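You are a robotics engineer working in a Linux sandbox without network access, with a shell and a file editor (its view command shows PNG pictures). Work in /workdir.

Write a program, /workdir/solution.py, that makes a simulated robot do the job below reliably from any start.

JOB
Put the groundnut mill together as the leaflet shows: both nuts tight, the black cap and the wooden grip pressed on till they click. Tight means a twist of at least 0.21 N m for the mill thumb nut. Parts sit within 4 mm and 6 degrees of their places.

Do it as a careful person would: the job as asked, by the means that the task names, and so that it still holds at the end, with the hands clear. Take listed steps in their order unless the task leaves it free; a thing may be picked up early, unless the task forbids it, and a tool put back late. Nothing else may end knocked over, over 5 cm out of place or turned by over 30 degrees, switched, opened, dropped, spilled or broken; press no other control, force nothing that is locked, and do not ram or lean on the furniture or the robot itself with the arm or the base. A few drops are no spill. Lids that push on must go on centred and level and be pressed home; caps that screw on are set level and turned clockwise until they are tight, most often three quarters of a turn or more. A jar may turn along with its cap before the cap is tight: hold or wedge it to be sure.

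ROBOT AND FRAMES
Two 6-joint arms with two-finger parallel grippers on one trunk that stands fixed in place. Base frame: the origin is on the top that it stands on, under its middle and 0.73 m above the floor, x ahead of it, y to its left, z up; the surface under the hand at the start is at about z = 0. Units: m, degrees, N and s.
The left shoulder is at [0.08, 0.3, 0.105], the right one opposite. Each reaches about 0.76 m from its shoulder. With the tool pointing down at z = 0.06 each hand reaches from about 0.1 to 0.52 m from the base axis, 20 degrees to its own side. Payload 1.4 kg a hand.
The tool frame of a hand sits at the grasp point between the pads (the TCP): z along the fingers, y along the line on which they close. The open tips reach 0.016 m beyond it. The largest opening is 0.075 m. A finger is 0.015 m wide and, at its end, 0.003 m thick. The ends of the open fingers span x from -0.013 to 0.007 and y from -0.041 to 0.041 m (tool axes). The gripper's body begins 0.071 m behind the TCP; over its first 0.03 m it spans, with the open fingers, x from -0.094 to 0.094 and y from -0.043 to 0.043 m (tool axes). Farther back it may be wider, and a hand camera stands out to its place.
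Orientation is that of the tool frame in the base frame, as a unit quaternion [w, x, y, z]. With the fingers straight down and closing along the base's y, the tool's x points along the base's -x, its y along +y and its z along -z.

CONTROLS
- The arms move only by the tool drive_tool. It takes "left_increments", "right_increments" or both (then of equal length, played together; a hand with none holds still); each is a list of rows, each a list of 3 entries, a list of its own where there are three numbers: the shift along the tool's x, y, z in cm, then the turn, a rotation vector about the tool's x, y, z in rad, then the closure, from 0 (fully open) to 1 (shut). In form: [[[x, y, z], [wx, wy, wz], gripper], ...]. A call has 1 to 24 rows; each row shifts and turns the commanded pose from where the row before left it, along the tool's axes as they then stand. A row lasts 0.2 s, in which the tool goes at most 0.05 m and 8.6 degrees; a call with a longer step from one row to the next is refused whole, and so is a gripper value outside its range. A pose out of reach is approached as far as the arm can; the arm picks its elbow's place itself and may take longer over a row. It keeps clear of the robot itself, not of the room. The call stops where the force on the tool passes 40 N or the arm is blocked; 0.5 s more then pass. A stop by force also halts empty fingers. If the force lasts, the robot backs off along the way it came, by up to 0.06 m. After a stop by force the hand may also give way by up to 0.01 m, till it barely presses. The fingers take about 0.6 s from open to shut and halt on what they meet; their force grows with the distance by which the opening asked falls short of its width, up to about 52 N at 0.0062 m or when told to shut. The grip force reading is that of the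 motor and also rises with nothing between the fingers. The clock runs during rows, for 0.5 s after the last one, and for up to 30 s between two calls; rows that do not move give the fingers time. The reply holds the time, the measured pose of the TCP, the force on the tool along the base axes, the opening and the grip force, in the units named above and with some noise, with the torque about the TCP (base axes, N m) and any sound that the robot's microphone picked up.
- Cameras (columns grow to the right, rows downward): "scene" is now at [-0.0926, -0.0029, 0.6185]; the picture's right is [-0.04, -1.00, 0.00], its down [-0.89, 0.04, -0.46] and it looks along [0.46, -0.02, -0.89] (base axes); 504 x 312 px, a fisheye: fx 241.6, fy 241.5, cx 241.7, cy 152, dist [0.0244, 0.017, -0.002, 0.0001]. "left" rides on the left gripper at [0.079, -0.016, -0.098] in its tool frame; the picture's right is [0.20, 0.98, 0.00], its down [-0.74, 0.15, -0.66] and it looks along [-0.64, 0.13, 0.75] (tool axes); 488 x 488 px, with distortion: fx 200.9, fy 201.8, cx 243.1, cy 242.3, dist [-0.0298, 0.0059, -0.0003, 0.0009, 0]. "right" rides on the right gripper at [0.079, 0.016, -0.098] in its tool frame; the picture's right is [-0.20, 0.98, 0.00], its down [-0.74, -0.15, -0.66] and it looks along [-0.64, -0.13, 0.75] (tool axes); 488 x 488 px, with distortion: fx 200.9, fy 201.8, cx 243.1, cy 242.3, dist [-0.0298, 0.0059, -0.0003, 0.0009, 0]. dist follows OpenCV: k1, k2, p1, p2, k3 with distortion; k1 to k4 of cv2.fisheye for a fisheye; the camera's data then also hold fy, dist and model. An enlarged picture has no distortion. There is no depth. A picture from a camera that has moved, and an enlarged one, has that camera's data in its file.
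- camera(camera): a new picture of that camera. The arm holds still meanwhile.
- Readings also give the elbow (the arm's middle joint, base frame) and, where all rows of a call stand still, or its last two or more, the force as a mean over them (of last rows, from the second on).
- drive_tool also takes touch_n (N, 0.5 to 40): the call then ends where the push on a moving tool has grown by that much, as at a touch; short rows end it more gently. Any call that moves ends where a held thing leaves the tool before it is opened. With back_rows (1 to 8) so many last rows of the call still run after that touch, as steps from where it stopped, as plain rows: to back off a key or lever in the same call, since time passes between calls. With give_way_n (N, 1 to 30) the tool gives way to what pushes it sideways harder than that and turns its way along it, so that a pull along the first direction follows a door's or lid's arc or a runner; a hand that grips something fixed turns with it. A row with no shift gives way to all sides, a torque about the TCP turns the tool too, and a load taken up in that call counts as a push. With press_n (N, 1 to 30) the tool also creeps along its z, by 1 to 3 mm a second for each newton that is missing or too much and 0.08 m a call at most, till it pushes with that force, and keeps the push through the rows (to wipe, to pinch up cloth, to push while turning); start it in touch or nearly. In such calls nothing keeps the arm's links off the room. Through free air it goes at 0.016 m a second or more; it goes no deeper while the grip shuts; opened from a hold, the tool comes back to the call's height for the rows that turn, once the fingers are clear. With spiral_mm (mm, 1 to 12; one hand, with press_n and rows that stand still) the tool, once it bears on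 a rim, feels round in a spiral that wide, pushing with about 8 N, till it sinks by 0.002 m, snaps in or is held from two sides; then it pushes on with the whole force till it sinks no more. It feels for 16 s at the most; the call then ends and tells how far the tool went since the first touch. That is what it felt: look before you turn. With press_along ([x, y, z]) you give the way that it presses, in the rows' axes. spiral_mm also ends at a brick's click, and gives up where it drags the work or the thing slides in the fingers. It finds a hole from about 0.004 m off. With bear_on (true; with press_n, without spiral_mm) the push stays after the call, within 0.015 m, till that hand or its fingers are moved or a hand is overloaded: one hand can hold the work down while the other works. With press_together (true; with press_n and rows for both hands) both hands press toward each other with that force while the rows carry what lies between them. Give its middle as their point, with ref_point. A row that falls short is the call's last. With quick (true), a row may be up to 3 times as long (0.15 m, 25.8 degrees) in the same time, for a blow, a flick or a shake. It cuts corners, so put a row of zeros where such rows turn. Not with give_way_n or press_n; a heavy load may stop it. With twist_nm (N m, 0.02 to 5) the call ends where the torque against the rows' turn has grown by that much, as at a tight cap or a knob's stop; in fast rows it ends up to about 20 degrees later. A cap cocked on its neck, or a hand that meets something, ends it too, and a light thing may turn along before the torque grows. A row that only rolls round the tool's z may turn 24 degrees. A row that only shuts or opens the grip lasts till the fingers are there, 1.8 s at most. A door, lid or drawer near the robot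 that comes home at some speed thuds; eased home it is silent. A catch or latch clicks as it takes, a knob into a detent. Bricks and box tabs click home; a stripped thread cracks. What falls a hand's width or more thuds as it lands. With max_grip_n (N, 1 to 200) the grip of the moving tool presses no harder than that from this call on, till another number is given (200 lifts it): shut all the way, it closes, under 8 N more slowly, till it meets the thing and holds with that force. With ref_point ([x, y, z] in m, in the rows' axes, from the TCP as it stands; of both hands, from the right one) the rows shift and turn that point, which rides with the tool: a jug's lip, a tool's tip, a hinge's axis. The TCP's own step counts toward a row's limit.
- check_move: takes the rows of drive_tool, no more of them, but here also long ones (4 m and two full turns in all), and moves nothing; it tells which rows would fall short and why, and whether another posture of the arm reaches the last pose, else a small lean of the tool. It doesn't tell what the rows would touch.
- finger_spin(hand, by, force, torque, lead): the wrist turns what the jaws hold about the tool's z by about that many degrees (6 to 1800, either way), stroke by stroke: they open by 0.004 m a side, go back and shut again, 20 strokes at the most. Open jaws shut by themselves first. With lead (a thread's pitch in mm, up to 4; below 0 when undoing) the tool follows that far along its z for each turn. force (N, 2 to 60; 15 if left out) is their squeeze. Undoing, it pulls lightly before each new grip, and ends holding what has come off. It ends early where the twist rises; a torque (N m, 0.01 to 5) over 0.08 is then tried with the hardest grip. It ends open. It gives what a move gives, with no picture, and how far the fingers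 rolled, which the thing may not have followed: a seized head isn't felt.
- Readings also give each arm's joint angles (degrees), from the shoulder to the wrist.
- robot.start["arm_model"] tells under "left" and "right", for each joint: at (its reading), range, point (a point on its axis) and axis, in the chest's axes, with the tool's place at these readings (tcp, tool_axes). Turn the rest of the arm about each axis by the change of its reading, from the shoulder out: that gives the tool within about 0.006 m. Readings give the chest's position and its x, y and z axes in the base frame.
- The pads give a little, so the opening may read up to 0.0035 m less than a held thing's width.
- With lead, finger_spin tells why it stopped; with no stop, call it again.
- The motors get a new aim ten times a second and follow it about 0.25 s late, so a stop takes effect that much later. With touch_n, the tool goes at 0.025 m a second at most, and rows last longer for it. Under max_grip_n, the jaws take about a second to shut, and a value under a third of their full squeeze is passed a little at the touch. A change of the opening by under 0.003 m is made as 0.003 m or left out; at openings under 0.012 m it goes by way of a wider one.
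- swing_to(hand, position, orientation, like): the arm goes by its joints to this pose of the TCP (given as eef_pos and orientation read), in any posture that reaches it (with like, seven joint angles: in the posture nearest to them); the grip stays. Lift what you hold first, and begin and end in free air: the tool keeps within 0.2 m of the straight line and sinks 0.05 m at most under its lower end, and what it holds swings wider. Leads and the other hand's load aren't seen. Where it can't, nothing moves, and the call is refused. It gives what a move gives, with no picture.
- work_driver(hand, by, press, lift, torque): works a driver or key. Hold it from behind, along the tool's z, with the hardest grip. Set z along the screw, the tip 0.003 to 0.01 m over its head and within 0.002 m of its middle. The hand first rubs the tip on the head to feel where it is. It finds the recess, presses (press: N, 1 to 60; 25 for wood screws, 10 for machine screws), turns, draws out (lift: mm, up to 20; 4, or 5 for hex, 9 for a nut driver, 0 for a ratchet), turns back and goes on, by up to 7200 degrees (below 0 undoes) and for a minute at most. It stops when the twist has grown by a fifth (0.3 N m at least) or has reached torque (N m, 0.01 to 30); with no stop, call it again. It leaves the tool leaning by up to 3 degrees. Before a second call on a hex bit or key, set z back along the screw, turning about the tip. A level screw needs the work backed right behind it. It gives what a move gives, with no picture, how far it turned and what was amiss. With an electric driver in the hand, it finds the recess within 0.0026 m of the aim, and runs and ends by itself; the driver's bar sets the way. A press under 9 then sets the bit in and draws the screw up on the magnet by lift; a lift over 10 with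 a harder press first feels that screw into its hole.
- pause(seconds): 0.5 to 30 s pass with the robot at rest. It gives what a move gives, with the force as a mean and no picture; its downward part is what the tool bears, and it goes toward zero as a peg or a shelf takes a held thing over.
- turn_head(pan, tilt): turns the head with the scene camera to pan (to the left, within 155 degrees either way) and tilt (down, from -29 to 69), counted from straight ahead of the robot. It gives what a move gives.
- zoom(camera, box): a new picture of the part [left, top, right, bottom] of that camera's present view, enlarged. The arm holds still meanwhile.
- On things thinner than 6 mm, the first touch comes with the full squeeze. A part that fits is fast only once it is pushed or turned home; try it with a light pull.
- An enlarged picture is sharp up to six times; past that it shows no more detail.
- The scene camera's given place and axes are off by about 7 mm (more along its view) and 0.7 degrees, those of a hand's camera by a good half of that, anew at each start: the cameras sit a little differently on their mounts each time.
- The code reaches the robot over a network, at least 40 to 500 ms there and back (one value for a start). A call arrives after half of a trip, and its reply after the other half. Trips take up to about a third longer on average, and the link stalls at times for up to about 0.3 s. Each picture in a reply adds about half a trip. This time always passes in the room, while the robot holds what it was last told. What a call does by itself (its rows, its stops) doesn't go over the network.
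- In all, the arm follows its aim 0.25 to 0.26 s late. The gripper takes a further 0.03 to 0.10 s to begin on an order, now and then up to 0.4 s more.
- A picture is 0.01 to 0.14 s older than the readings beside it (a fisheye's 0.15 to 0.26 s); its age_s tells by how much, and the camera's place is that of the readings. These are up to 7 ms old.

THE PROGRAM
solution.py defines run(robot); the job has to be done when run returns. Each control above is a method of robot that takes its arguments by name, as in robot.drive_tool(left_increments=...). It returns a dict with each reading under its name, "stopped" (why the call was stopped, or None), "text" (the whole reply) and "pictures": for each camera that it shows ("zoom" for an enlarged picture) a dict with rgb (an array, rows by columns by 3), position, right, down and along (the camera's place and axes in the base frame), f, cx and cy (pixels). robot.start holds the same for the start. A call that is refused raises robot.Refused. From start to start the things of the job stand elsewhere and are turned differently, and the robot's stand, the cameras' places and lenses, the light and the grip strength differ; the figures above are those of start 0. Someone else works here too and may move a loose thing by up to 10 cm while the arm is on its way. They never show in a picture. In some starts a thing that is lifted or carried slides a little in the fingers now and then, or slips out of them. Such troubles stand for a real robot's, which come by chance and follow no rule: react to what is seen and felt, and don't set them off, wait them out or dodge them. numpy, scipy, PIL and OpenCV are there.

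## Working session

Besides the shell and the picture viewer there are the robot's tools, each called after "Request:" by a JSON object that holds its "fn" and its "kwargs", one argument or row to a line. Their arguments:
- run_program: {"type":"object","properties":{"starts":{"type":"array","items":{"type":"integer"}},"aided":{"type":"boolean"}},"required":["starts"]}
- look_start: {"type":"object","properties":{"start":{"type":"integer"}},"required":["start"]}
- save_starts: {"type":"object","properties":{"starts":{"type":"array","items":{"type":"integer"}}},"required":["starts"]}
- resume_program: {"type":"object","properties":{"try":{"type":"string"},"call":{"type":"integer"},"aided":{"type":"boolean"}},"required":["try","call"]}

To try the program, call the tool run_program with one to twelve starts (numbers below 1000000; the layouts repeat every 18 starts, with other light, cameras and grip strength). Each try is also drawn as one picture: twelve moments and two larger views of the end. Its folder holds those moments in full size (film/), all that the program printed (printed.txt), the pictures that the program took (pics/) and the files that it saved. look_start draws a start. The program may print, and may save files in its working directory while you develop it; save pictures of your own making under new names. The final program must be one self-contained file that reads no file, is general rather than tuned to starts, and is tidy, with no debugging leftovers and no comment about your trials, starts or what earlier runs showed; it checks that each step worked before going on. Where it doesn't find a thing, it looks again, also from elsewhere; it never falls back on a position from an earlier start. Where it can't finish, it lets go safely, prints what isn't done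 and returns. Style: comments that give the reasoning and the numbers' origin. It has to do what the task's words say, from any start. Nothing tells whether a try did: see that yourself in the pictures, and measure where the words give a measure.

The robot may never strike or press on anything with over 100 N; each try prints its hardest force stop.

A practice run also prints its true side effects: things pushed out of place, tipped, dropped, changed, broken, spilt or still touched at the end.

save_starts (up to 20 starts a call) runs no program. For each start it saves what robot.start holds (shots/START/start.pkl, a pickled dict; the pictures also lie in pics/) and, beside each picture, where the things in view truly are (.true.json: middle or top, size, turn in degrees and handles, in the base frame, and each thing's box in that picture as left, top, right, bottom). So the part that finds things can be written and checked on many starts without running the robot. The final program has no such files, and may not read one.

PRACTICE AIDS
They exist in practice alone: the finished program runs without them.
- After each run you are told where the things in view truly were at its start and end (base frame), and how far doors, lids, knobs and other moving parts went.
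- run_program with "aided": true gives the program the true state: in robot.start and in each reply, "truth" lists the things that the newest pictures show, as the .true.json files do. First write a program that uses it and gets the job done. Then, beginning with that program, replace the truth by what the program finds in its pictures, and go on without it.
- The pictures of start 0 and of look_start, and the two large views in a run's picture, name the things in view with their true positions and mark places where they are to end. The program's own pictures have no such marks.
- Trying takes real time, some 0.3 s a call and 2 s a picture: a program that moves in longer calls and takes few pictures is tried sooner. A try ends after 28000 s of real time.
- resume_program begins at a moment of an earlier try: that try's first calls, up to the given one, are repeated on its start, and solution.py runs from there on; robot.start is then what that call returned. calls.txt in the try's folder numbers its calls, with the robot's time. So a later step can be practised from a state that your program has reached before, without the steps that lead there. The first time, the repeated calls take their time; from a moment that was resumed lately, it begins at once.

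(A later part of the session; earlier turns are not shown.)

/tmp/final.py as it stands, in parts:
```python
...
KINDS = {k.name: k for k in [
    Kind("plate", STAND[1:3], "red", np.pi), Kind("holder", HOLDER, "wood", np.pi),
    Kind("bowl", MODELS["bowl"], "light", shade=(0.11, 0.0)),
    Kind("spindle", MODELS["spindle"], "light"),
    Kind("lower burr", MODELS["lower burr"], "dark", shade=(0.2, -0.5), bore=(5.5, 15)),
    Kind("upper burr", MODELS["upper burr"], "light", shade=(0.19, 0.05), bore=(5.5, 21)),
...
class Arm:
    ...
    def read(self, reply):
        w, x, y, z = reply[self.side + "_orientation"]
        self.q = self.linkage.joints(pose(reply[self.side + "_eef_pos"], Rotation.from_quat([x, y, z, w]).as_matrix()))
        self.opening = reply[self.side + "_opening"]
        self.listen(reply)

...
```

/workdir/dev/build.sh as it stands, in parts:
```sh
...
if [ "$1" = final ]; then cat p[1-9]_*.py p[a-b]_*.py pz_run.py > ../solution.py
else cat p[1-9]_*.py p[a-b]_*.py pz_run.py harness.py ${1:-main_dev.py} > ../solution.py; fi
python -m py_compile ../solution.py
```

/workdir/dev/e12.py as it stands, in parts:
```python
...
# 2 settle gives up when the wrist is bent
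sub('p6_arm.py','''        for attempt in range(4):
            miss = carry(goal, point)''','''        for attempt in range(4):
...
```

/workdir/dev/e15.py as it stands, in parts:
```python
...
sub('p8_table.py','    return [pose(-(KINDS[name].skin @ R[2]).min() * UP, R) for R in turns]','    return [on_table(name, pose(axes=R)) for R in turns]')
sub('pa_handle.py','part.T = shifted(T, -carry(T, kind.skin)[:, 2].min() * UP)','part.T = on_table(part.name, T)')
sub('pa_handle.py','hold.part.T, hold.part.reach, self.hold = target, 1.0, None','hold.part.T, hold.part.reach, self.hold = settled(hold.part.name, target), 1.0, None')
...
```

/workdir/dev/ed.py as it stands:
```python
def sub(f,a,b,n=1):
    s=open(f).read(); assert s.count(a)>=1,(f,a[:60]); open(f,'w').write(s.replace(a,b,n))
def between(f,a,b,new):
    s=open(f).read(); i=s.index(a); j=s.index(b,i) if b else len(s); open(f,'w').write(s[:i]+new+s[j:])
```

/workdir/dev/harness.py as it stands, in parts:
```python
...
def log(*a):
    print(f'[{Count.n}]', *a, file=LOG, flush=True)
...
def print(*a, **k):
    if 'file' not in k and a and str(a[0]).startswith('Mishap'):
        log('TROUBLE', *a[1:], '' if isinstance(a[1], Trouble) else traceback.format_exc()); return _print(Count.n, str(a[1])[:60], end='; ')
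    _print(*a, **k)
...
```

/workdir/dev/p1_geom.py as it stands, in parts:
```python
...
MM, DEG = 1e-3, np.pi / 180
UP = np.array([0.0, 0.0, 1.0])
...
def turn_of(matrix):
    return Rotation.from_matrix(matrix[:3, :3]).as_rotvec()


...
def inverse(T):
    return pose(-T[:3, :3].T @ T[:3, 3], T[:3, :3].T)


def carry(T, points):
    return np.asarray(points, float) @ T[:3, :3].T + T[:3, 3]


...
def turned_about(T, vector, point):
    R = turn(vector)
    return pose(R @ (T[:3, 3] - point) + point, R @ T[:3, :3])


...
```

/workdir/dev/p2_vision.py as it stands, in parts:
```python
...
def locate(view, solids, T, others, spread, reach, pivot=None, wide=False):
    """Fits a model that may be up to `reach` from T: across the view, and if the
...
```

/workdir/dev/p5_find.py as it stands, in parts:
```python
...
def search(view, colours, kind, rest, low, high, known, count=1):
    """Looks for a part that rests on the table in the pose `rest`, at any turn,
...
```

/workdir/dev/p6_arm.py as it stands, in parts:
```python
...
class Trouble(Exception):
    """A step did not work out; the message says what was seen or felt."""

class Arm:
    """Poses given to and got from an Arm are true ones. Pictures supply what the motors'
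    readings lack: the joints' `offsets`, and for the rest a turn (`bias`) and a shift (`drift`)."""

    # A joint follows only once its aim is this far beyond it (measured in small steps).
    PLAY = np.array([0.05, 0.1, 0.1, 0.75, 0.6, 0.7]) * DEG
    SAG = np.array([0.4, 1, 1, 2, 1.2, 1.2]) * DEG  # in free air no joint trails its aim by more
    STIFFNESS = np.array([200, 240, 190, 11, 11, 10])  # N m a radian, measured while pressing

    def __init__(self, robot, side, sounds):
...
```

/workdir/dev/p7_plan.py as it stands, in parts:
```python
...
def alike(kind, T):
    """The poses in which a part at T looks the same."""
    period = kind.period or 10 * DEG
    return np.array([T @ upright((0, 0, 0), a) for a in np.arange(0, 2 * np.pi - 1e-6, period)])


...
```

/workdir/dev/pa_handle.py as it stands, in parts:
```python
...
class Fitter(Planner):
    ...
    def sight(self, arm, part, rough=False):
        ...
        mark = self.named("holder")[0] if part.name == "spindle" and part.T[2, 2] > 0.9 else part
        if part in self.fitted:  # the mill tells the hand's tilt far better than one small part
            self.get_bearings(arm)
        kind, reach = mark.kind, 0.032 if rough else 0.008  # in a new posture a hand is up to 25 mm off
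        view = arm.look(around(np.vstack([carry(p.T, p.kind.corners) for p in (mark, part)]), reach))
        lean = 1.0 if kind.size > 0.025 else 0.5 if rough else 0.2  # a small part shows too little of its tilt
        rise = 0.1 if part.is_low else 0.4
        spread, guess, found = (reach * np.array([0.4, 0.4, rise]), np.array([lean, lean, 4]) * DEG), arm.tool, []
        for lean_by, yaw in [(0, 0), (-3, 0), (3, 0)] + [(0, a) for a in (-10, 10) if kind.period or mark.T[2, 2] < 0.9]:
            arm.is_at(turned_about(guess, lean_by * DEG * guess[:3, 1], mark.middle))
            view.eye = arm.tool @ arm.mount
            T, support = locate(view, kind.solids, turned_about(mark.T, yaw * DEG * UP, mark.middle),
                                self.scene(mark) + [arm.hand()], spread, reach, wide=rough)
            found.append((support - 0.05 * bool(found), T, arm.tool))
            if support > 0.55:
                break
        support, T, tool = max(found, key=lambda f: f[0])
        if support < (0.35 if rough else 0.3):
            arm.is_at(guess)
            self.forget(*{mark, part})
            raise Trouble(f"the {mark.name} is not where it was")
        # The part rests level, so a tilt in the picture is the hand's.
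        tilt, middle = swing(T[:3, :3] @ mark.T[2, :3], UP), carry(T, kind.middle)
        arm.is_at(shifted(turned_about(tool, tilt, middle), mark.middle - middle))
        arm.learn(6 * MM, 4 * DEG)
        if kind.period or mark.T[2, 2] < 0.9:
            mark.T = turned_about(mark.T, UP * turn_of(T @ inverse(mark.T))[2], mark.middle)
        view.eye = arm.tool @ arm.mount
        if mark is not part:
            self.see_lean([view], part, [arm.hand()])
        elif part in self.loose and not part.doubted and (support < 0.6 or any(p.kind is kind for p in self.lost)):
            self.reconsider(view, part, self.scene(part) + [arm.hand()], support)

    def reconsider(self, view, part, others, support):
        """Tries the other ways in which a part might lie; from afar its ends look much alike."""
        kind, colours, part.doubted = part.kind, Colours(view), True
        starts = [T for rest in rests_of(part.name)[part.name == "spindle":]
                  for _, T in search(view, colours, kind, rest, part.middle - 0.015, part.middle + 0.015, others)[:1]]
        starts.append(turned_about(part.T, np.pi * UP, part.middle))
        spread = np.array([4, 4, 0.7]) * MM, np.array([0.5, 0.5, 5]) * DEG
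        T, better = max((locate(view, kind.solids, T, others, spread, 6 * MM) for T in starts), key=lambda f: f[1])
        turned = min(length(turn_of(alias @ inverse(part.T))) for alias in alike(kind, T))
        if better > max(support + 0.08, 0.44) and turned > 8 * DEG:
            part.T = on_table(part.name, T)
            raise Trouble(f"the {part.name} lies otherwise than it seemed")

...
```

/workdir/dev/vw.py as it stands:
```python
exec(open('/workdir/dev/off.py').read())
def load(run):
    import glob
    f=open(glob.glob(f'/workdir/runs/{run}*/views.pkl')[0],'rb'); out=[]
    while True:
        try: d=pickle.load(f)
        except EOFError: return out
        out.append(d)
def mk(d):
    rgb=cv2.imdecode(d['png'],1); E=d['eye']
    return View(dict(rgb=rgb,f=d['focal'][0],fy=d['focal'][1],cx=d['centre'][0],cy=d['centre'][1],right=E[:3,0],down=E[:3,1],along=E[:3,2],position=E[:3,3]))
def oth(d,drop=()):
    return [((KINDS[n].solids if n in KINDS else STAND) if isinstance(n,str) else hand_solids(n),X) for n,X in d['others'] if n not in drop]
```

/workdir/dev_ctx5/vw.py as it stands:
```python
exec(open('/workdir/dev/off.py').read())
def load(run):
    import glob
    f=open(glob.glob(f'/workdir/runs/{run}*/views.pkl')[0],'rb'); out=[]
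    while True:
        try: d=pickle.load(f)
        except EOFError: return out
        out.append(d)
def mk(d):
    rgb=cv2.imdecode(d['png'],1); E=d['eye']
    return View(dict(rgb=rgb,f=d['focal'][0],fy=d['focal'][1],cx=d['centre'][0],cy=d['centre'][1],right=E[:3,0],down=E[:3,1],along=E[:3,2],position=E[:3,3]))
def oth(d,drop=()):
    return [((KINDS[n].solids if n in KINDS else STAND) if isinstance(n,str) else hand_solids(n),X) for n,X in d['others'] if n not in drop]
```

View /tmp/m.png

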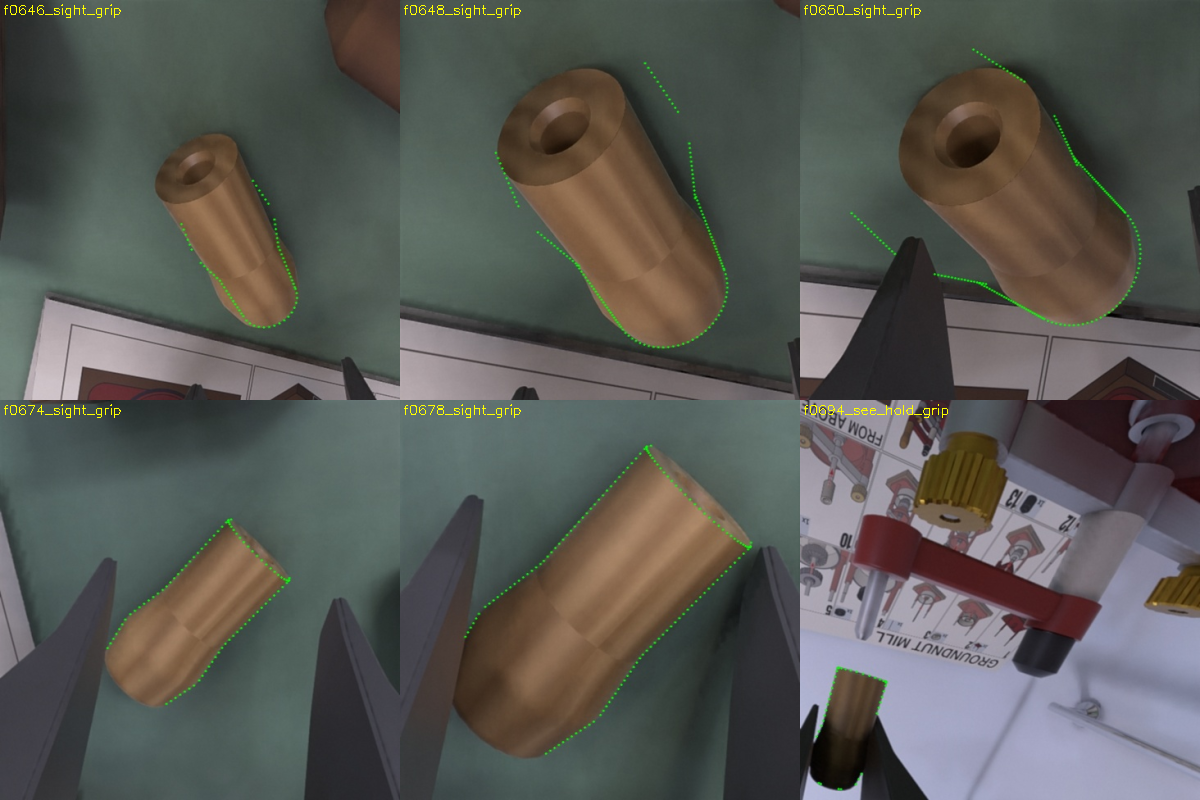

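```bash
cd /workdir/runs; grep -E "^\[(646|674)\]" 050_start58/log.txt | cut -c1-170; grep -E "SURVEY|TRUTH" 050_start58/log.txt | cut -c1-400 | head -8; cd ../dev; cat p5_find.py | sed -n 1,140p
```

```text
[646]     sight grip sup 0.42 d [-17.31 -12.14  17.19] r [ 0.43 -0.49 -0.64]
[646]     sight grip sup 0.43 d [-18.54 -12.78  17.19] r [ 0.78 -0.91 -1.46]
[646]     sight grip sup 0.42 d [-16.7  -12.1   17.61] r [ 0.34 -0.37  0.38]
[646]     sight grip sup 0.31 d [-5.55 -5.86  7.56] r [ 0.21 -0.2   7.86]
[646]     sight grip sup 0.36 d [11.74  7.09 -6.76] r [ 0.26 -0.25 -3.96]
[646]    learn right [ 0.53  0.24 -0.17  3.4  -2.34 -0.72] [ 18.71  12.69 -20.27] [-0.08  0.58  0.08]
[646]     reconsider grip sup 0.43 d [-0.56 -0.34  0.33] r [ 0.07 -0.08 -0.14]
[646]     reconsider grip sup 0.15 d [-0.01  0.05 -0.1 ] r [ 0.21  0.02 -0.08]
[646]     reconsider grip sup 0.18 d [4.39 0.99 0.03] r [ 0.03 -0.04  1.87]
[674]     sight grip sup 0.70 d [-1.17 -1.32  1.43] r [ 0.58 -0.72 -1.5 ]
[674]    learn left [ 0.13 -0.47 -0.14  4.34 -0.86  3.04] [ 7.78  2.06 -1.16] [-0.36  0.69 -0.08]
[674]     reconsider grip sup 0.71 d [ 0.03  0.02 -0.01] r [ 0.12 -0.14 -0.02]
[674]     reconsider grip sup 0.22 d [ 0.05 -0.26  0.16] r [0.15 0.56 0.13]
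[674]     reconsider grip sup 0.31 d [ 1.28 -0.12 -0.32] r [-0.    0.01  0.5 ]
[14] SURVEY [351.13  20.43] [('holder', [466, -174]), ('bowl', [403, 248]), ('hopper', [237, 257]), ('crank', [485, 45]), ('bridge', [156, 138]), ('nut', [236, 1]), ('nut', [355, -124]), ('grip', [471, -70]), ('upper burr', [389, -275]), ('lower burr', [297, -254]), ('collar', [66, -35]), ('worm', [224, -92]), ('cap', [180, -225]), ('spindle', [466, -174])]
[14] TRUTH [('paste bowl', [406, 247, 17], 0), ('mill spindle', [471, -175, 100], 0), ('lower burr', [302, -255, 8], 0), ('upper burr', [394, -276, 11], 0), ('feed worm', [228, -92, 17], 0), ('mill hopper', [240, 256, 26], 0), ('bridge bar', [159, 137, 7], 0), ('spacer collar', [70, -36, 15], 0), ('mill crank', [488, 44, 21], 0), ('mill thumb nut', [240, 1, 10], 0), ('mill thumb nut', [359, -124, 
[100] SURVEY [346.   18.7] [('holder', [461, -176]), ('hopper', [232, 255]), ('crank', [480, 43]), ('bridge', [150, 137]), ('nut', [231, 0]), ('nut', [350, -125]), ('grip', [466, -72]), ('upper burr', [384, -277]), ('collar', [61, -37]), ('worm', [219, -93]), ('cap', [175, -226]), ('lower burr', [326, -178])]
[100] TRUTH [('paste bowl', [356, 21, 47], 0), ('mill spindle', [354, 20, 124], 0), ('lower burr', [335, -176, 8], 0), ('upper burr', [394, -276, 11], 0), ('feed worm', [228, -92, 17], 0), ('mill hopper', [240, 256, 26], 0), ('bridge bar', [159, 137, 7], 0), ('spacer collar', [70, -36, 15], 0), ('mill crank', [488, 44, 21], 0), ('mill thumb nut', [240, 1, 10], 0), ('mill thumb nut', [359, -124, 10
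[173] SURVEY [346.   18.7] [('holder', [461, -176]), ('hopper', [232, 255]), ('crank', [480, 43]), ('bridge', [150, 137]), ('nut', [231, 0]), ('nut', [350, -125]), ('grip', [466, -72]), ('collar', [61, -37]), ('cap', [175, -226]), ('worm', [219, -93])]
[173] TRUTH [('paste bowl', [356, 21, 47], 0), ('mill spindle', [355, 22, 124], 2), ('lower burr', [355, 20, 70], 0), ('upper burr', [355, 22, 88], 0), ('feed worm', [228, -92, 17], 0), ('mill hopper', [240, 256, 26], 0), ('bridge bar', [159, 137, 7], 0), ('spacer collar', [70, -36, 15], 0), ('mill crank', [488, 44, 21], 0), ('mill thumb nut', [240, 1, 10], 0), ('mill thumb nut', [359, -124, 10], 
[664] SURVEY [346.   18.7] [('holder', [461, -176])]
[664] TRUTH [('paste bowl', [356, 21, 47], 0), ('mill spindle', [354, 20, 124], 0), ('lower burr', [355, 20, 70], 0), ('upper burr', [355, 20, 88], 0), ('feed worm', [355, 20, 115], 0), ('mill hopper', [355, 20, 120], 0), ('bridge bar', [355, 21, 153], 0), ('spacer collar', [354, 20, 175], 0), ('mill crank', [356, -26, 209], 2), ('mill thumb nut', [355, 92, 169], 0), ('mill thumb nut', [355, -52, 


# ----------------------------------------------------------------------------
# Finding things on the table by colour, outline and edges.
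# ----------------------------------------------------------------------------
def stitched(tiles, focal=850.0):
    """One picture from enlarged pictures that a camera took without moving."""
    ends = [(np.array([[0, 0], t["rgb"].shape[1::-1]]) - [t["cx"], t["cy"]]) / t["f"] for t in tiles]
    low, high = np.min(ends, (0, 1)), np.max(ends, (0, 1))
    size = tuple(int(n) for n in (high - low) * focal)
    total, weight = 0, 1e-6
    for tile in tiles:
        k = focal / tile["f"]
        warp = np.c_[np.eye(2) * k, -low * focal - k * np.array([tile["cx"], tile["cy"]])]
        ramps = [np.minimum(np.arange(n) + 1, n - np.arange(n)) for n in tile["rgb"].shape[:2]]
        share = cv2.warpAffine(np.minimum.outer(*ramps).astype(np.float32) ** 2, warp, size)[..., None]
        total += share * cv2.warpAffine(tile["rgb"], warp, size, borderMode=cv2.BORDER_REPLICATE)
        weight += share
    return dict(tiles[0], rgb=(total / weight).astype(np.uint8), f=focal, cx=-low[0] * focal, cy=-low[1] * focal)


class Colours:
    """Sorts a view's pixels by their colour against the green table's, which
    cancels the camera's cast and the light. warm is log(red / green), cool is
    log(blue / green) and bright is log(green), each less the table's."""

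    def __init__(self, view):
        log = cv2.GaussianBlur(view.log, (0, 0), 0.7)
        r, g, b = log.transpose(2, 0, 1)
        green = (g - r > 0.07) & (2 * g - r - b > 0.08) & (g > 3.6)
        r, g, b = (log - (np.median(log[green], 0) if green.any() else 0)).transpose(2, 0, 1)
        self.warm, self.cool, self.bright = r - g, b - g, g
        self.blank = view.rgb.max(2) == 0
        # Measured (warm, cool): table within 0.06 of nought, greys (0.17, 0.1 to 0.2),
        # wood (0.42, -0.1 to -0.25), brass (0.38, -0.67), red paint (0.9, 0.1).
        red = self.warm > 0.6
        gold = ~red & (self.cool < -0.38) & (self.warm > 0.12)
        wood = ~red & ~gold & (self.warm > 0.29) & (self.cool < 0.03)
        # Black gloss mirrors the table's green, but darker than any shadow.
        self.table = ~gold & (0.7 * self.warm + 0.3 * self.cool < 0.085) & (self.bright > -0.8)
        grey = ~(red | gold | wood | self.table | self.blank)
        self.masks = {"red": red, "gold": gold, "wood": wood,
                      "light": grey & (self.bright > -0.65), "dark": grey & (self.bright < -0.15)}


def silhouette(view, scene, grown=0):
    """The pixels that the scene's solids cover, widened by `grown` pixels."""
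    mask = np.zeros((view.height, view.width), np.uint8)
    for solids, T in scene:
        for solid in solids:
            points = carry(T, solid.hull())
            if np.max((points - view.eye[:3, 3]) @ view.eye[:3, 2]) > 0.01:
                cv2.fillConvexPoly(mask, cv2.convexHull(np.round(view.project(points)).astype(np.int32)), 1)
    return cv2.dilate(mask, np.ones((2 * grown + 1,) * 2, np.uint8)) > 0


def outline_match(view, image, kind, poses, fine=True):
    """For each pose, the image's mean within the part's outline less that just
    outside it. For an image that is 1 on the part's colour, a true pose gives about 1."""
    def seen(points, poses):
        return view.project(points @ poses[:, :3, :3].transpose(0, 2, 1) + poses[:, None, :3, 3])

    scores = view.pick(image, seen(kind.patch if fine else kind.core, poses), 0.5).mean(1)
    likely = scores > (0 if fine else 0.55)
    angles = np.linspace(0, 2 * np.pi, 33 if fine else 13)[1:]
    ways = np.c_[np.cos(angles), np.sin(angles)]
    corners = seen(kind.corners, poses[likely])
    rim = np.take_along_axis(corners, np.argmax(corners @ ways.T, 1)[..., None], 1)
    rim = np.concatenate([rim, (rim + np.roll(rim, 1, 1)) / 2], 1)
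    ways = np.vstack([ways, unit(ways + np.roll(ways, 1, 0))])
    scale = view.focal[0] / np.linalg.norm(poses[likely, :3, 3] - view.eye[:3, 3], axis=1)
    scores[likely] -= view.pick(image, rim + ways * scale[:, None, None] * (2 if fine else 5) * MM, 0.5).mean(1)
    return np.where(likely, scores, 0)


def grid(low, high, step):
    x, y = np.meshgrid(*[np.arange(a, b + step / 2, step) for a, b in zip(low[:2], high[:2])])
    return np.c_[x.ravel(), y.ravel(), 0 * x.ravel()]


def search(view, colours, kind, rest, low, high, known, count=1):
    """Looks for a part that rests on the table in the pose `rest`, at any turn,
    with its middle between the corners low and high. `known` is the scene of
    things already placed. Returns (score, pose) for the likely spots, best first."""
    image = colours.masks[kind.colour].astype(np.float32)
    image[silhouette(view, known, 1) | colours.blank] = 0.5
    middle = carry(rest, kind.middle)
    period = kind.period if rest[2, 2] ** 2 > 0.9 else 2 * np.pi
    yaws = np.arange(0, period + 1e-6, min(7 * MM / kind.size, 15 * DEG))
    spots = grid(low, high, np.clip(kind.size / 10, 3 * MM, 7 * MM)) + middle[2] * UP
    # Only spots near a rim of the right colour can hold the part.
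    span = int(kind.size * view.focal[0] / length(spots.mean(0) - view.eye[:3, 3])) | 1
    share = view.pick(cv2.blur((image > 0.7).astype(np.float32), (span, span)), view.project(spots), 0)
    spots = spots[(share > 0.04) & (view.pick(cv2.dilate(colours.table.astype(np.uint8), np.ones((3 * span,) * 2)),
                                             view.project(spots), 0) > 0)]
    if len(spots) == 0:
        return []
    poses = np.tile([upright((0, 0, 0), yaw) @ shifted(rest, -middle) for yaw in yaws], (len(spots), 1, 1, 1))
    poses[..., :3, 3] += spots[:, None]
    scores = np.stack([outline_match(view, image, kind, poses[:, j], False) for j in range(len(yaws))], 1)
    found = []
    while len(found) < 14 and scores.max() > 0.25 and sum(f[0] > 1.35 for f in found) < count:
        i, j = np.unravel_index(np.argmax(scores), scores.shape)
        # Trying the other quarter turns too tells the ends and sides of a nearly even part apart.
        quarters = range(int(round((yaws[-1] - yaws[0]) / (np.pi / 2))) or 1)
        starts = [turned_about(poses[i, j], n * np.pi / 2 * UP, spots[i]) for n in quarters]
        found.append(max((judged(view, colours, image, kind, T, known) for T in starts), key=lambda f: f[0]))
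        scores[np.linalg.norm(spots - spots[i], axis=1) < kind.size + 8 * MM] = 0
    return sorted(found, key=lambda f: -f[0])


def judged(view, colours, image, kind, T, known):
    """Fits the part's edges from T. The score adds outline and edges, each up to
    1, and takes off for a grey of the wrong shade."""
    for step in (3 * MM, 2 * MM, 1 * MM):
        turns = (0, -0.7, 0.7) if kind.period or abs(T[2, 2]) < 0.9 else (0,)
        near = np.array([shifted(turned_about(T, UP * n * step / kind.size, carry(T, kind.middle)), by)
                         for by in grid([-step] * 2, [step] * 2, step) for n in turns])
        scores = outline_match(view, image, kind, near)
        T = near[np.argmax(scores)]
    if scores.max() < 0.3:
        return float(scores.max()), T
    spread = ([3 * MM, 3 * MM, 0.3 * MM], [0.2 * DEG, 0.2 * DEG, 5 * DEG])
    T, support = max((fit([view], kind.solids, T, known, spread, reach=reach * MM) for reach in (1.5, 4)),
                     key=lambda f: f[1])
    if kind.bore:
        # The bore is what tells a burr from the cooker's discs of the same size.
        support = (support + edge_strengths(view, kind.bore, T, known).mean()) / 2
    score = outline_match(view, image, kind, T[None])[0] + support
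    if kind.shade is not None:
        pixels = view.project(carry(T, kind.patch))
        pixels = pixels[view.pick(image, pixels, 0) > 0.7]
        if len(pixels):
            cool, bright = (np.percentile(view.pick(i, pixels, 0), 60) for i in (colours.cool, colours.bright))
            score -= max(abs(cool - kind.shade[0]) - 0.03, 0) * 6 + max(abs(bright - kind.shade[1]) - 0.25, 0) * 2
    return float(score), T
```

```bash
cd /workdir/runs; python - <<'E'
import re,glob,collections
D=collections.defaultdict(list)
for f in sorted(glob.glob('0[45][0-9]_start*/log.txt')):
    if f[:3] not in ('041','046','050'): continue
    name=None; bites=0
    for l in open(f):
        m=re.search(r'=== TAKE (.*?) (left|right) .*pt \[(.*?)\].*skew (\d+)',l)
        if m: name=m.group(1)+(' bar' if m.group(1)=='bridge' and '-28' in m.group(3) else ''); skew=int(m.group(4)); last=None; bites=0
        m=re.search(r'drive . (\d+) .* o ([\d.]+) g (\d+)',l)
        if m and name:
            if int(m.group(3))>25:
                if m.group(1)=='1': last=float(m.group(2)); bites+=1
                else: D[name].append((last,bites,skew,f[:3]+f[9:11])); name=None
for k,v in D.items():
    o=sorted(x[0] for x in v if x[0] is not None); print(k,len(o),o[:2],o[len(o)//2],o[-4:],[x for x in v if x[1]>1])
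E
```

```text
bowl 34 [33.6, 33.6] 35.5 [36.0, 36.0, 36.0, 36.1] []
spindle 34 [8.8, 8.9] 9.0 [9.3, 9.3, 9.4, 9.4] []
lower burr 37 [51.5, 51.5] 54.8 [55.4, 55.4, 55.4, 55.4] []
upper burr 35 [51.2, 51.3] 53.6 [55.3, 55.4, 55.4, 55.4] []
worm 42 [22.2, 22.2] 23.5 [24.0, 24.1, 24.2, 24.2] []
hopper 36 [5.0, 5.0] 6.6 [7.2, 7.2, 7.3, 7.8] []
bridge 39 [21.5, 21.5] 21.8 [22.0, 22.1, 22.6, 22.6] []
nut 81 [26.9, 26.9] 28.4 [29.0, 29.0, 29.0, 29.0] []
collar 34 [19.4, 19.5] 20.7 [21.0, 21.1, 21.1, 21.1] []
crank 32 [12.9, 13.0] 13.3 [13.4, 13.4, 13.4, 13.5] []
cap 32 [20.5, 20.5] 20.8 [21.1, 21.1, 21.1, 21.1] []
grip 36 [21.5, 21.5] 24.2 [26.5, 26.5, 26.5, 27.0] [(26.3, 4, 0, '04147'), (26.4, 4, 0, '04148'), (26.4, 4, 0, '04150'), (25.6, 4, 0, '04660'), (24.9, 4, 0, '04663'), (26.3, 4, 0, '04668'), (24.9, 3, 0, '04670'), (26.5, 4, 0, '04671'), (27.0, 4, 32, '05058'), (24.7, 3, 0, '05078'), (26.5, 4, 0, '05083'), (26.5, 4, 0, '05084'), (26.5, 4, 0, '05086')]
bridge bar 9 [13.1, 13.2] 13.3 [13.3, 13.3, 13.3, 13.3] []
```

```bash
cd /workdir/runs; for r in 046_start* 050_start*; do echo "$r $(grep 'TAKE grip' $r/log.txt | tail -1 | sed -E 's/.*TAKE grip (.*) at .*\] (head.*) pt.*skew ([0-9]+).*/\1 \2 sk\3/') | $(grep 'OBS grip' $r/log.txt | sed -E 's/.*tilt //' | tr '\n' ' ') | $(grep -o 'heard:.*' $r/log.txt | sed 's/heard: //' | tr '\n' ' ')"; done
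```

```text
046_start55 right merit 0.79 head -1 tilt 3 -> head -0 tilt 90 sk0 | 1 3 3 1 2 1  | snap snap 
046_start56 left merit 0.41 head -179 tilt 22 -> head -10 tilt 106 sk0 | 1 1 2 2 1  | snap snap 
046_start57 right merit 0.56 head 82 tilt 19 -> head 30 tilt 106 sk0 | 1 2 1 2 2  | snap snap 
046_start58  |  | 
046_start60 right merit 0.75 head 78 tilt 5 -> head 40 tilt 82 sk0 | 0 2 1 2 2 2  | snap snap pop snap 
046_start61  |  | 
046_start63 right merit 0.76 head 12 tilt 5 -> head 0 tilt 82 sk0 | 1 5 6 7 8 8 8 6 7 6 7 7 5  | snap snap 
046_start67 left merit 0.68 head -99 tilt 11 -> head 0 tilt 98 sk0 | 1 2 3 1 3 1 2 2  | snap snap 
046_start68 left merit 0.87 head 30 tilt 29 -> head -11 tilt 58 sk0 | 3 2 2 3 3  | thud  snap snap pop snap 
046_start69 right merit 0.71 head 9 tilt 5 -> head -0 tilt 82 sk0 | 0 2 2 2 1  | snap snap 
046_start70 left merit 0.68 head -70 tilt 3 -> head -30 tilt 90 sk0 | 0 1 2 2 4 1  | snap snap 
046_start71 right merit 0.77 head -8 tilt 13 -> head 10 tilt 74 sk0 | 2 4 3 3 3 2  | snap snap 
050_start58 left merit -0.22 head 72 tilt 21 -> head -0 tilt 74 sk32 | 10 6 7 6 5 6 7 7 7 7 7 6 7 7 6  | snap pop snap snap 
050_start61 right merit 0.76 head 37 tilt 5 -> head 1 tilt 82 sk0 | 1 1 2 2 2 3 3 3 3 3 2 2 3 3 3 3 3 3 2 2 3 3  | snap snap 
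050_start72 right merit 0.66 head -25 tilt 30 -> head 159 tilt 58 sk0 | 2 0 0 1 1 1 1 0  | snap snap 
050_start73 right merit 0.78 head -0 tilt 3 -> head -10 tilt 90 sk0 | 2 2 1 1 3 3 2 2 3 3  | snap pop snap snap 
050_start74 left merit 0.41 head -179 tilt 22 -> head -10 tilt 106 sk0 | 1 2 2 5 2 1 2  | snap snap, pop snap 
050_start75 right merit 0.59 head 80 tilt 11 -> head 70 tilt 98 sk0 | 2 2 1 2 1  | snap snap 
050_start78 right merit 0.80 head 78 tilt 5 -> head 9 tilt 82 sk0 | 0 3 3 3 3 3 3 3 3 4 3  | snap snap 
050_start80 right merit 0.60 head 66 tilt 30 -> head 160 tilt 58 sk0 | 0 1 1 1 1 2 1  | snap snap 
050_start82 right merit 0.45 head 96 tilt 11 -> head -0 tilt 90 sk18 | 1 2 2 2 1 0 1  | snap snap 
050_start83 right merit 0.86 head 161 tilt 29 -> head 20 tilt 58 sk0 | 3 3 3 5 4  | snap snap 
050_start84 right merit 0.83 head 150 tilt 29 -> head 10 tilt 58 sk0 | 3 3 3 3 4 3  | snap snap 
050_start86 left merit 0.87 head 30 tilt 29 -> head -21 tilt 58 sk0 | 2 3 3 3 4 3  | snap snap 
```

```bash
cd /workdir/runs; for r in 046_start63 050_start61; do n=$(grep -n "TAKE grip" $r/log.txt | tail -1 | cut -d: -f1); sed -n "$n,\$p" $r/log.txt | grep -E "OBS|PEG|TROUBLE|LOWER|heard|see_hold" | sed -E 's/TRUE \[35.*//; s/PEG (\[[^]]*\]).*/PEG \1/' | cut -c1-150 | awk '{printf "%s%s",$0,(/OBS|LOWER/?"\n":" ")}' | sed -E 's/ +/ /g; s/\[[0-9]+\] see_hold grip//; s/\[[0-9]+\] PEG/PEG/' | head -24; echo; done
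```

```text
 sup 0.74 d [ 0.76 -0.45 -0.88] r [ 0.07 1.38 -0.5 ] [689] see_hold grip sup 0.69 d [-0.05 -0.39 -0.03] r [ 0.15 0.31 -1.07] [689] OBS grip [ 2.48 -93.93 247.78] lean [-2.04 0.11] yaw -0.4 
 sup 0.73 d [-0.27 -0.35 -0.13] r [ 0.15 0.83 -1.1 ] PEG [ 4.87 -1.13 -4.03] [697] OBS grip [ -3.03 -91.59 241.93] lean [-1.07 0.29] yaw 2.9 
 sup 0.74 d [-0.42 -0.34 -0.22] r [ 0.15 1.18 -1.12] PEG [ 4.84 -1.12 -4.21] [704] OBS grip [ 2.95 -95.03 235.13] lean [-0.56 -0.37] yaw 0.5 TRUE [360, -76, 260] yaw 167 tilt 6
 sup 0.70 d [-0.63 -0.34 -0.39] r [ 0.15 1.64 -1.14] PEG [ 5.15 -1.12 -4.29] [713] OBS grip [ 0.46 -93.9 235.07] lean [0.73 0.05] yaw 0.5 
 sup 0.69 d [-0.73 -0.33 -0.43] r [ 0.15 1.79 -1.17] PEG [ 4.98 -1.31 -4.01] [719] OBS grip [ -0.9 -93. 231.82] lean [1.99 0.23] yaw -3.2 
 sup 0.70 d [-0.81 -0.33 -0.47] r [ 0.16 2.01 -1.25] PEG [ 5.06 -1.22 -4.17] [725] OBS grip [ -1.92 -95.1 233.74] lean [1.41 0.06] yaw -2.4 
 sup 0.69 d [-0.99 -0.32 -0.6 ] r [ 0.16 2.39 -1.31] PEG [ 5.27 -1.35 -3.9 ] [734] OBS grip [ -0.06 -94.8 234.53] lean [ 1.69 -0.05] yaw -0.6 
 sup 0.66 d [-1.05 -0.33 -0.67] r [ 0.16 2.55 -1.27] PEG [ 4.93 -1.59 -3.85] [740] OBS grip [ 2.46 -94.88 234.76] lean [0.2 0.5] yaw 0.3 
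 sup 0.64 d [-1.19 -0.3 -0.76] r [ 0.16 2.89 -1.31] PEG [ 5.39 -1.21 -3.38] [747] OBS grip [ -1.77 -94.23 234.03] lean [0.87 0.72] yaw -0.4 
 sup 0.64 d [-1.3 -0.29 -0.83] r [ 0.16 3.17 -1.39] PEG [ 5.13 -0.94 -2.9 ] [754] OBS grip [ -2.34 -93.29 235.22] lean [ 0.17 -0.01] yaw -0.4 
 sup 0.66 d [-1.39 -0.27 -0.88] r [ 0.16 3.39 -1.37] PEG [ 5.45 -0.97 -3.15] [763] OBS grip [ 1.42 -94.25 234.25] lean [ 0.45 -0.06] yaw 0.8 TRUE [361, -76, 259] yaw 171 tilt 7
 sup 0.66 d [-1.47 -0.27 -0.92] r [ 0.16 3.53 -1.41] PEG [ 4.66 -1.32 -3.96] [769] OBS grip [ 5.98 -92.57 227.21] lean [1.53 0.67] yaw 2.0 TRUE [362, -75, 250] yaw 171 tilt 7
 sup 0.68 d [-1.53 -0.09 -0.73] r [ 0.09 2.58 -0.73] [771] OBS grip [ 8.17 -92.87 205.82] lean [-1.64 -2.04] yaw 1.7 
[771] LOWERED True -0.7
[811] drive r 1 [365.1 -78.3 220.5] F [-3 -1 0] M [-0.02 -0.02 -0.01] o 70.5 g 54 heard: snap 
 sup 0.81 d [ 0.03 -0.25 -0.67] r [-0.09 0.63 0.64] [742] see_hold grip sup 0.73 d [-0.19 -0.24 -0.17] r [-0.01 0.04 0.04] [742] OBS grip [ 2.73 -91.34 246.6 ] lean [-0.98 -0.46] yaw -3.5 TRUE [405, -21, 276] yaw -177 tilt 1
 sup 0.73 d [-0.25 -0.26 -0.18] r [-0.01 0.14 0.09] PEG [ 5. -0.96 -3.4 ] [749] OBS grip [ -7.18 -91.78 239.38] lean [-0.92 0.23] yaw -0.2 TRUE [403, -23, 266] yaw -173 tilt 1
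 sup 0.72 d [-0.24 -0.29 -0.19] r [-0.01 0.11 0.07] PEG [ 4.7 -1.42 -3.21] [757] OBS grip [ 3.47 -94.1 235.32] lean [-0.63 -0.23] yaw 7.1 TRUE [412, -26, 260] yaw -172 tilt 2
 sup 0.72 d [-0.25 -0.25 -0.18] r [ 0.01 -0.01 -0.03] PEG [ 4.27 -1.47 -3.27] [763] OBS grip [ 3.73 -94.47 233.55] lean [-0.17 0.56] yaw 0.2 TRUE [412, -26, 259] yaw -179 tilt 2
 sup 0.74 d [-0.31 -0.23 -0.2 ] r [ 0.03 -0.07 -0.18] PEG [ 4.97 -1.15 -3.1 ] [771] OBS grip [ 0.35 -94.96 234.55] lean [-0.49 0.41] yaw 0.2 TRUE [409, -27, 260] yaw -179 tilt 2
 sup 0.81 d [-0.33 -0.26 -0.14] r [ 0.03 -0.05 -0.17] PEG [ 4.25 -1.5 -3.44] [774] OBS grip [ 0.79 -95.26 230.34] lean [0.3 0.68] yaw -1.1 TRUE [410, -27, 255] yaw -180 tilt 3
 sup 0.80 d [-0.34 -0.26 -0.17] r [ 0.02 -0.02 -0.11] PEG [ 4.24 -1.57 -3.17] [777] OBS grip [ 0.69 -95.33 233.66] lean [0.01 0.04] yaw -0.4 TRUE [409, -27, 259] yaw -180 tilt 3
 sup 0.79 d [-0.33 -0.26 -0.17] r [ 0.03 -0.03 -0.2 ] PEG [ 4.57 -1.27 -2.97] [783] OBS grip [ 0.06 -93.43 235.63] lean [-0.61 -0.37] yaw 0.6 TRUE [409, -26, 261] yaw -179 tilt 3
 sup 0.81 d [-0.33 -0.26 -0.17] r [ 0.03 0.02 -0.19] PEG [ 4.45 -1.47 -3.24] [786] OBS grip [ 0.92 -93.04 230.16] lean [-0.37 -0.15] yaw -0.8 TRUE [410, -26, 255] yaw -179 tilt 3
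 sup 0.80 d [-0.33 -0.26 -0.18] r [ 0.03 -0. -0.21] PEG [ 4.73 -1.43 -3.13] [789] OBS grip [ 1.34 -93.32 233.17] lean [-0.58 -0.56] yaw -0.4 TRUE [410, -26, 259] yaw -179 tilt 3
 sup 0.79 d [-0.35 -0.26 -0.2 ] r [ 0.03 0.05 -0.21] PEG [ 5.57 -1.12 -3.08] [795] OBS grip [ 4.36 -95.1 235.26] lean [-0.37 -0.41] yaw 0.8 TRUE [413, -28, 261] yaw -179 tilt 2
 sup 0.82 d [-0.35 -0.27 -0.17] r [ 0.04 -0.03 -0.25] PEG [ 5.11 -1.43 -3.2 ] [798] OBS grip [ 4.27 -95.7 230. ] lean [-0.19 0.03] yaw -0.9 TRUE [414, -28, 255] yaw -179 tilt 2
 sup 0.82 d [-0.35 -0.28 -0.18] r [ 0.04 -0.04 -0.25] PEG [ 5.96 -1.26 -3. ] [801] OBS grip [ 3.87 -95.87 232.78] lean [-0.38 -0.36] yaw -0.6 TRUE [414, -29, 258] yaw -179 tilt 3
 sup 0.78 d [-0.37 -0.3 -0.21] r [ 0.04 -0.01 -0.27] PEG [ 4.61 -2.09 -3.12] [809] OBS grip [ -1.81 -95.63 236.36] lean [-0.85 -1.53] yaw -0.3 TRUE [409, -28, 262] yaw -178 tilt 3
 sup 0.81 d [-0.39 -0.29 -0.2 ] r [ 0.04 0.06 -0.29] PEG [ 5.37 -1.42 -3.12] [814] OBS grip [ 1.29 -93.76 234.09] lean [0.48 1.3 ] yaw 1.1 TRUE [411, -25, 260] yaw -178 tilt 3
 sup 0.79 d [-0.37 -0.29 -0.22] r [ 0.04 0.04 -0.3 ] PEG [ 5.67 -1.3 -3.11] [817] OBS grip [ 0.45 -94.14 234.24] lean [ 0.29 -0.85] yaw 1.1 TRUE [409, -27, 260] yaw -179 tilt 3
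 sup 0.79 d [-0.38 -0.3 -0.21] r [ 0.05 0.05 -0.31] PEG [ 5.31 -1.06 -3.18] [820] OBS grip [ -0.52 -94.46 230.45] lean [-0.09 -0.43] yaw -0.8 TRUE [410, -27, 256] yaw -179 tilt 3
 sup 0.77 d [-0.39 -0.3 -0.22] r [ 0.05 0.05 -0.31] PEG [ 5.5 -1.48 -3.43] [823] OBS grip [ -0.44 -94.14 233.72] lean [-0.11 -0.89] yaw -0.0 TRUE [409, -27, 259] yaw -179 tilt 3
 sup 0.80 d [-0.41 -0.3 -0.22] r [ 0.04 0.18 -0.25] PEG [ 4.14 -1.82 -2.96] [827] OBS grip [ -1.85 -90.1 234.5 ] lean [-0.23 -0.24] yaw 0.4 TRUE [409, -22, 260] yaw -177 tilt 2
 sup 0.79 d [-0.42 -0.3 -0.24] r [ 0.04 0.24 -0.27] PEG [ 3.83 -2.13 -2.89] [831] OBS grip [ 1.35 -92.09 235.21] lean [-0.19 -0.32] yaw 0.1 TRUE [413, -24, 261] yaw -177 tilt 2
 sup 0.79 d [-0.41 -0.27 -0.23] r [ 0.05 0.14 -0.33] PEG [ 5.02 -1.48 -3.29] [834] OBS grip [ 4.86 -90.49 226.36] lean [0.8 1.44] yaw 1.7 TRUE [414, -22, 252] yaw -178 tilt 3
 sup 0.79 d [-0.29 -0.29 -0.16] r [ 0.05 0.1 -0.32] [836] OBS grip [ 7.53 -93.17 202.35] lean [ 0.76 -1.25] yaw 0.7 TRUE [410, -24, 231] yaw -178 tilt 3
[836] LOWERED True -4.2
[876] drive r 1 [414.1 -32.3 221. ] F [-5 -2 1] M [-0.01 -0.07 0.01] o 70.4 g 54 heard: snap 
```

```bash
cd /workdir/dev; cat > t97.py <<'E'
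exec(open('vw.py').read())
D=[d for d in load('050_start58') if d['n']==646 and d['who']=='sight']
d=D[0]; v=mk(d); kind=KINDS['grip']; P=d['P']; m=carry(P,kind.middle); reach=0.032
print('prior yaw of axis',np.arctan2(P[1,2],P[0,2])/DEG,[t for t in d['truth'] if 'grip' in t['name']])
spread=(reach*np.array([0.4,0.4,0.4]),np.array([1,1,4])*DEG)
for a in (0,180,170,190,160,200):
    T,s=locate(v,kind.solids,turned_about(P,a*DEG*UP,m),oth(d),spread,reach,wide=True)
    print(a,'%.2f'%s,(carry(T,kind.middle)-m)*1000,np.arctan2(T[1,2],T[0,2])/DEG)
E
python t97.py; sed -n '/^def locate/,/^def /p' p2_vision.py
```

```text
prior yaw of axis -138.21849432130696 [{'name': 'crank grip', 'centre': [0.476, -0.071, 0.014], 'size': [0.029, 0.029, 0.056], 'yaw': -129.0, 'tilt': 87, 'foot_top_z': [-0.002, 0.029]}]
0 0.42 [-17.3  -12.16  17.21] -138.86334466764495
180 0.85 [ 0.54 -2.74  1.72] 50.331206003915305
170 0.18 [12.6  12.99 -7.59] 33.0935079444728
190 0.85 [ 0.54 -2.74  1.72] 50.371492801125136
160 0.17 [  6.98 -35.34  47.49] 14.006702419682139
200 0.85 [ 0.56 -2.71  1.72] 50.41617520347186
def locate(view, solids, T, others, spread, reach, pivot=None, wide=False):
    """Fits a model that may be up to `reach` from T: across the view, and if the
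    search is `wide`, along it too. Returns its pose and support."""
    hull = carry(T, hull_of(solids))
    line = hull.mean(0) - view.eye[:3, 3]
    # Depths are so close together that the model's outline moves by about 1.5 mm from one to the next.
    count = int(reach / length(line) * np.ptp(hull, axis=0).max() / (3 * MM)) + 1 if wide else 0
    slid = sorted((slide_to_edges(view, solids, shifted(T, unit(line) * reach * n / max(count, 1)), others, reach)
                   for n in range(-count, count + 1)), key=lambda start: -start[1])
    return max((fit([view], solids, start, others, spread, T, 3 * MM, pivot)
                for start in [T] + [start for start, _ in slid[:3]]), key=lambda f: f[1])
```

```bash
cd /workdir/dev; cat > /tmp/e.py <<'E'
from ed import *
sub('p6_arm.py','''class Arm:
''','''class Mistaken(Exception):
    """A part lies otherwise than was thought, which is no fault of the move."""


class Arm:
''')
sub('pa_handle.py','''        for lean_by, yaw in [(0, 0), (-3, 0), (3, 0)] + [(0, a) for a in (-10, 10) if kind.period or mark.T[2, 2] < 0.9]:
''','''        # From the head, the two ends of a part on its side look much alike.
        yaws = (-10, 10) * bool(kind.period or mark.T[2, 2] < 0.9) + (180,) * bool(mark.T[2, 2] < 0.9 and not part.doubted)
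        for lean_by, yaw in [(0, 0), (-3, 0), (3, 0)] + [(0, yaw) for yaw in yaws]:
''')
sub('pa_handle.py','''        if kind.period or mark.T[2, 2] < 0.9:
            mark.T = turned_about(mark.T, UP * turn_of(T @ inverse(mark.T))[2], mark.middle)
''','''        turned = turn_of(T @ inverse(mark.T))[2] * bool(yaws)
        mark.T = turned_about(mark.T, turned * UP, mark.middle)
        if abs(turned) > 90 * DEG:
            part.doubted = True
            raise Mistaken(f"the {part.name} lies the other way round")
''')
sub('pa_handle.py','''        """Tries the other ways in which a part might lie; from afar its ends look much alike."""''','''        """Tries the other ways in which a part might lie."""''')
sub('pa_handle.py','''        starts.append(turned_about(part.T, np.pi * UP, part.middle))
''','')
sub('pa_handle.py','''key=lambda f: f[1])
        turned = min(length''','''
                        key=lambda f: f[1], default=(part.T, 0))
        turned = min(length''')
sub('pa_handle.py','6 * MM) for T in starts), \n','6 * MM) for T in starts),\n')
sub('pa_handle.py','raise Trouble(f"the {part.name} lies otherwise','raise Mistaken(f"the {part.name} lies otherwise')
sub('harness.py',"isinstance(a[1], Trouble)","isinstance(a[1], (Trouble, Mistaken))")
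E
PYTHONPATH=. python /tmp/e.py; sed -n '/    def sight/,/def see_lean/p' pa_handle.py; grep -E "^\[62[0-2]\]" ../runs/050_start82/log.txt | cut -c1-160;  grep -E "TAKE crank" ../runs/050_start82/log.txt | cut -c1-160
```

```text
    def sight(self, arm, part, rough=False):
        """Corrects the arm's readings, and the part's turn, by how the hand's camera sees
        the part. The spindle is too slim for that; its holder serves instead."""
        mark = self.named("holder")[0] if part.name == "spindle" and part.T[2, 2] > 0.9 else part
        if part in self.fitted:  # the mill tells the hand's tilt far better than one small part
            self.get_bearings(arm)
        kind, reach = mark.kind, 0.032 if rough else 0.008  # in a new posture a hand is up to 25 mm off
        view = arm.look(around(np.vstack([carry(p.T, p.kind.corners) for p in (mark, part)]), reach))
        lean = 1.0 if kind.size > 0.025 else 0.5 if rough else 0.2  # a small part shows too little of its tilt
        rise = 0.1 if part.is_low else 0.4
        spread, guess, found = (reach * np.array([0.4, 0.4, rise]), np.array([lean, lean, 4]) * DEG), arm.tool, []
        # From the head, the two ends of a part on its side look much alike.
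        yaws = (-10, 10) * bool(kind.period or mark.T[2, 2] < 0.9) + (180,) * bool(mark.T[2, 2] < 0.9 and not part.doubted)
        for lean_by, yaw in [(0, 0), (-3, 0), (3, 0)] + [(0, yaw) for yaw in yaws]:
            arm.is_at(turned_about(guess, lean_by * DEG * guess[:3, 1], mark.middle))
            view.eye = arm.tool @ arm.mount
            T, support = locate(view, kind.solids, turned_about(mark.T, yaw * DEG * UP, mark.middle),
                                self.scene(mark) + [arm.hand()], spread, reach, wide=rough)
            found.append((support - 0.05 * bool(found), T, arm.tool))
            if support > 0.55:
                break
        support, T, tool = max(found, key=lambda f: f[0])
        if support < (0.35 if rough else 0.3):
            arm.is_at(guess)
            self.forget(*{mark, part})
            raise Trouble(f"the {mark.name} is not where it was")
        # The part rests level, so a tilt in the picture is the hand's.
        tilt, middle = swing(T[:3, :3] @ mark.T[2, :3], UP), carry(T, kind.middle)
        arm.is_at(shifted(turned_about(tool, tilt, middle), mark.middle - middle))
        arm.learn(6 * MM, 4 * DEG)
        turned = turn_of(T @ inverse(mark.T))[2] * bool(yaws)
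        mark.T = turned_about(mark.T, turned * UP, mark.middle)
        if abs(turned) > 90 * DEG:
            part.doubted = True
            raise Mistaken(f"the {part.name} lies the other way round")
        view.eye = arm.tool @ arm.mount
        if mark is not part:
            self.see_lean([view], part, [arm.hand()])
        elif part in self.loose and not part.doubted and (support < 0.6 or any(p.kind is kind for p in self.lost)):
            self.reconsider(view, part, self.scene(part) + [arm.hand()], support)

    def reconsider(self, view, part, others, support):
        """Tries the other ways in which a part might lie."""
        kind, colours, part.doubted = part.kind, Colours(view), True
        starts = [T for rest in rests_of(part.name)[part.name == "spindle":]
                  for _, T in search(view, colours, kind, rest, part.middle - 0.015, part.middle + 0.015, others)[:1]]
        spread = np.array([4, 4, 0.7]) * MM, np.array([0.5, 0.5, 5]) * DEG
        T, better = max((locate(view, kind.solids, T, others, spread, 6 * MM) for T in starts),
                        key=lambda f: f[1], default=(part.T, 0))
        turned = min(length(turn_of(alias @ inverse(part.T))) for alias in alike(kind, T))
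        if better > max(support + 0.08, 0.44) and turned > 8 * DEG:
            part.T = on_table(part.name, T)
            raise Mistaken(f"the {part.name} lies otherwise than it seemed")

    def see_lean(self, views, spindle, others, upright_at=None):
[620]    drive l 20  [460.  418.5  54. ] F [2 1 3] M [-0.04  0.11  0.06] o 31.8 g 0  
[620]    sag [-0.28 -0.81 -0.54 -0.51 -0.86  0.66] q [ 19.76  75.3   94.03  39.86 -14.36  24.22]
[620]    sag [-0.28 -0.81 -0.54 -0.51 -0.86  0.66] q [ 19.76  75.3   94.03  39.86 -14.36  24.22]
[620] travel left q [ 20.  75.  94.  40. -14.  24.] t 4.0
[621]     sight crank sup 0.50 d [ 2.91  0.14 -1.51] r [ 0.16 -0.81 -1.36]
[621]     sight crank sup 0.50 d [ 3.08  0.09 -0.58] r [-0.09 -3.52 -1.29]
[621]     sight crank sup 0.51 d [ 2.69  0.11 -2.48] r [ 0.79  1.79 -1.44]
[621]     sight crank sup 0.32 d [ 1.37 -8.13 -4.34] r [ 0.35  1.08 -1.78]
[621]     sight crank sup 0.34 d [ 3.63 14.55 -3.25] r [0.21 0.41 4.4 ]
[621]    learn left [-0.38  0.25 -0.05  0.77 -0.14 -1.12] [-4.52 -1.23  1.33] [ 0.55  0.45 -0.03]
[621]     reconsider crank sup 0.68 d [-0.63  0.    0.79] r [-0.02  0.29  0.1 ]
[621]     reconsider crank sup 0.68 d [-0.98 -0.03  1.41] r [0.   0.42 0.29]
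[621] TROUBLE the crank lies otherwise than it seemed 
[621] === TAKE crank left merit 0.58 at [454.48 411.32  20.92] head -23 tilt 34 -> head 17 tilt 34 pt [30.  0.  7.] twist 0 skew 14 SEAT
[622]    drive l 6  [468.3 417.   57.7] F [-7 -4 -1] M [0.03 0.01 0.06] o 31.8 g 0  
[622]    sag [-0.42 -1.03 -1.01  0.95 -0.82  0.83] q [ 20.91  70.86  86.3   48.64 -21.92  38.83]
[619] === TAKE crank left merit 0.77 at [455.48 411.26  20.5 ] head -8 tilt 34 -> head -43 tilt 34 pt [55.  0.  7.] twist 0 skew 0 SEAT
[621] === TAKE crank left merit 0.58 at [454.48 411.32  20.92] head -23 tilt 34 -> head 17 tilt 34 pt [30.  0.  7.] twist 0 skew 14 SEAT
```

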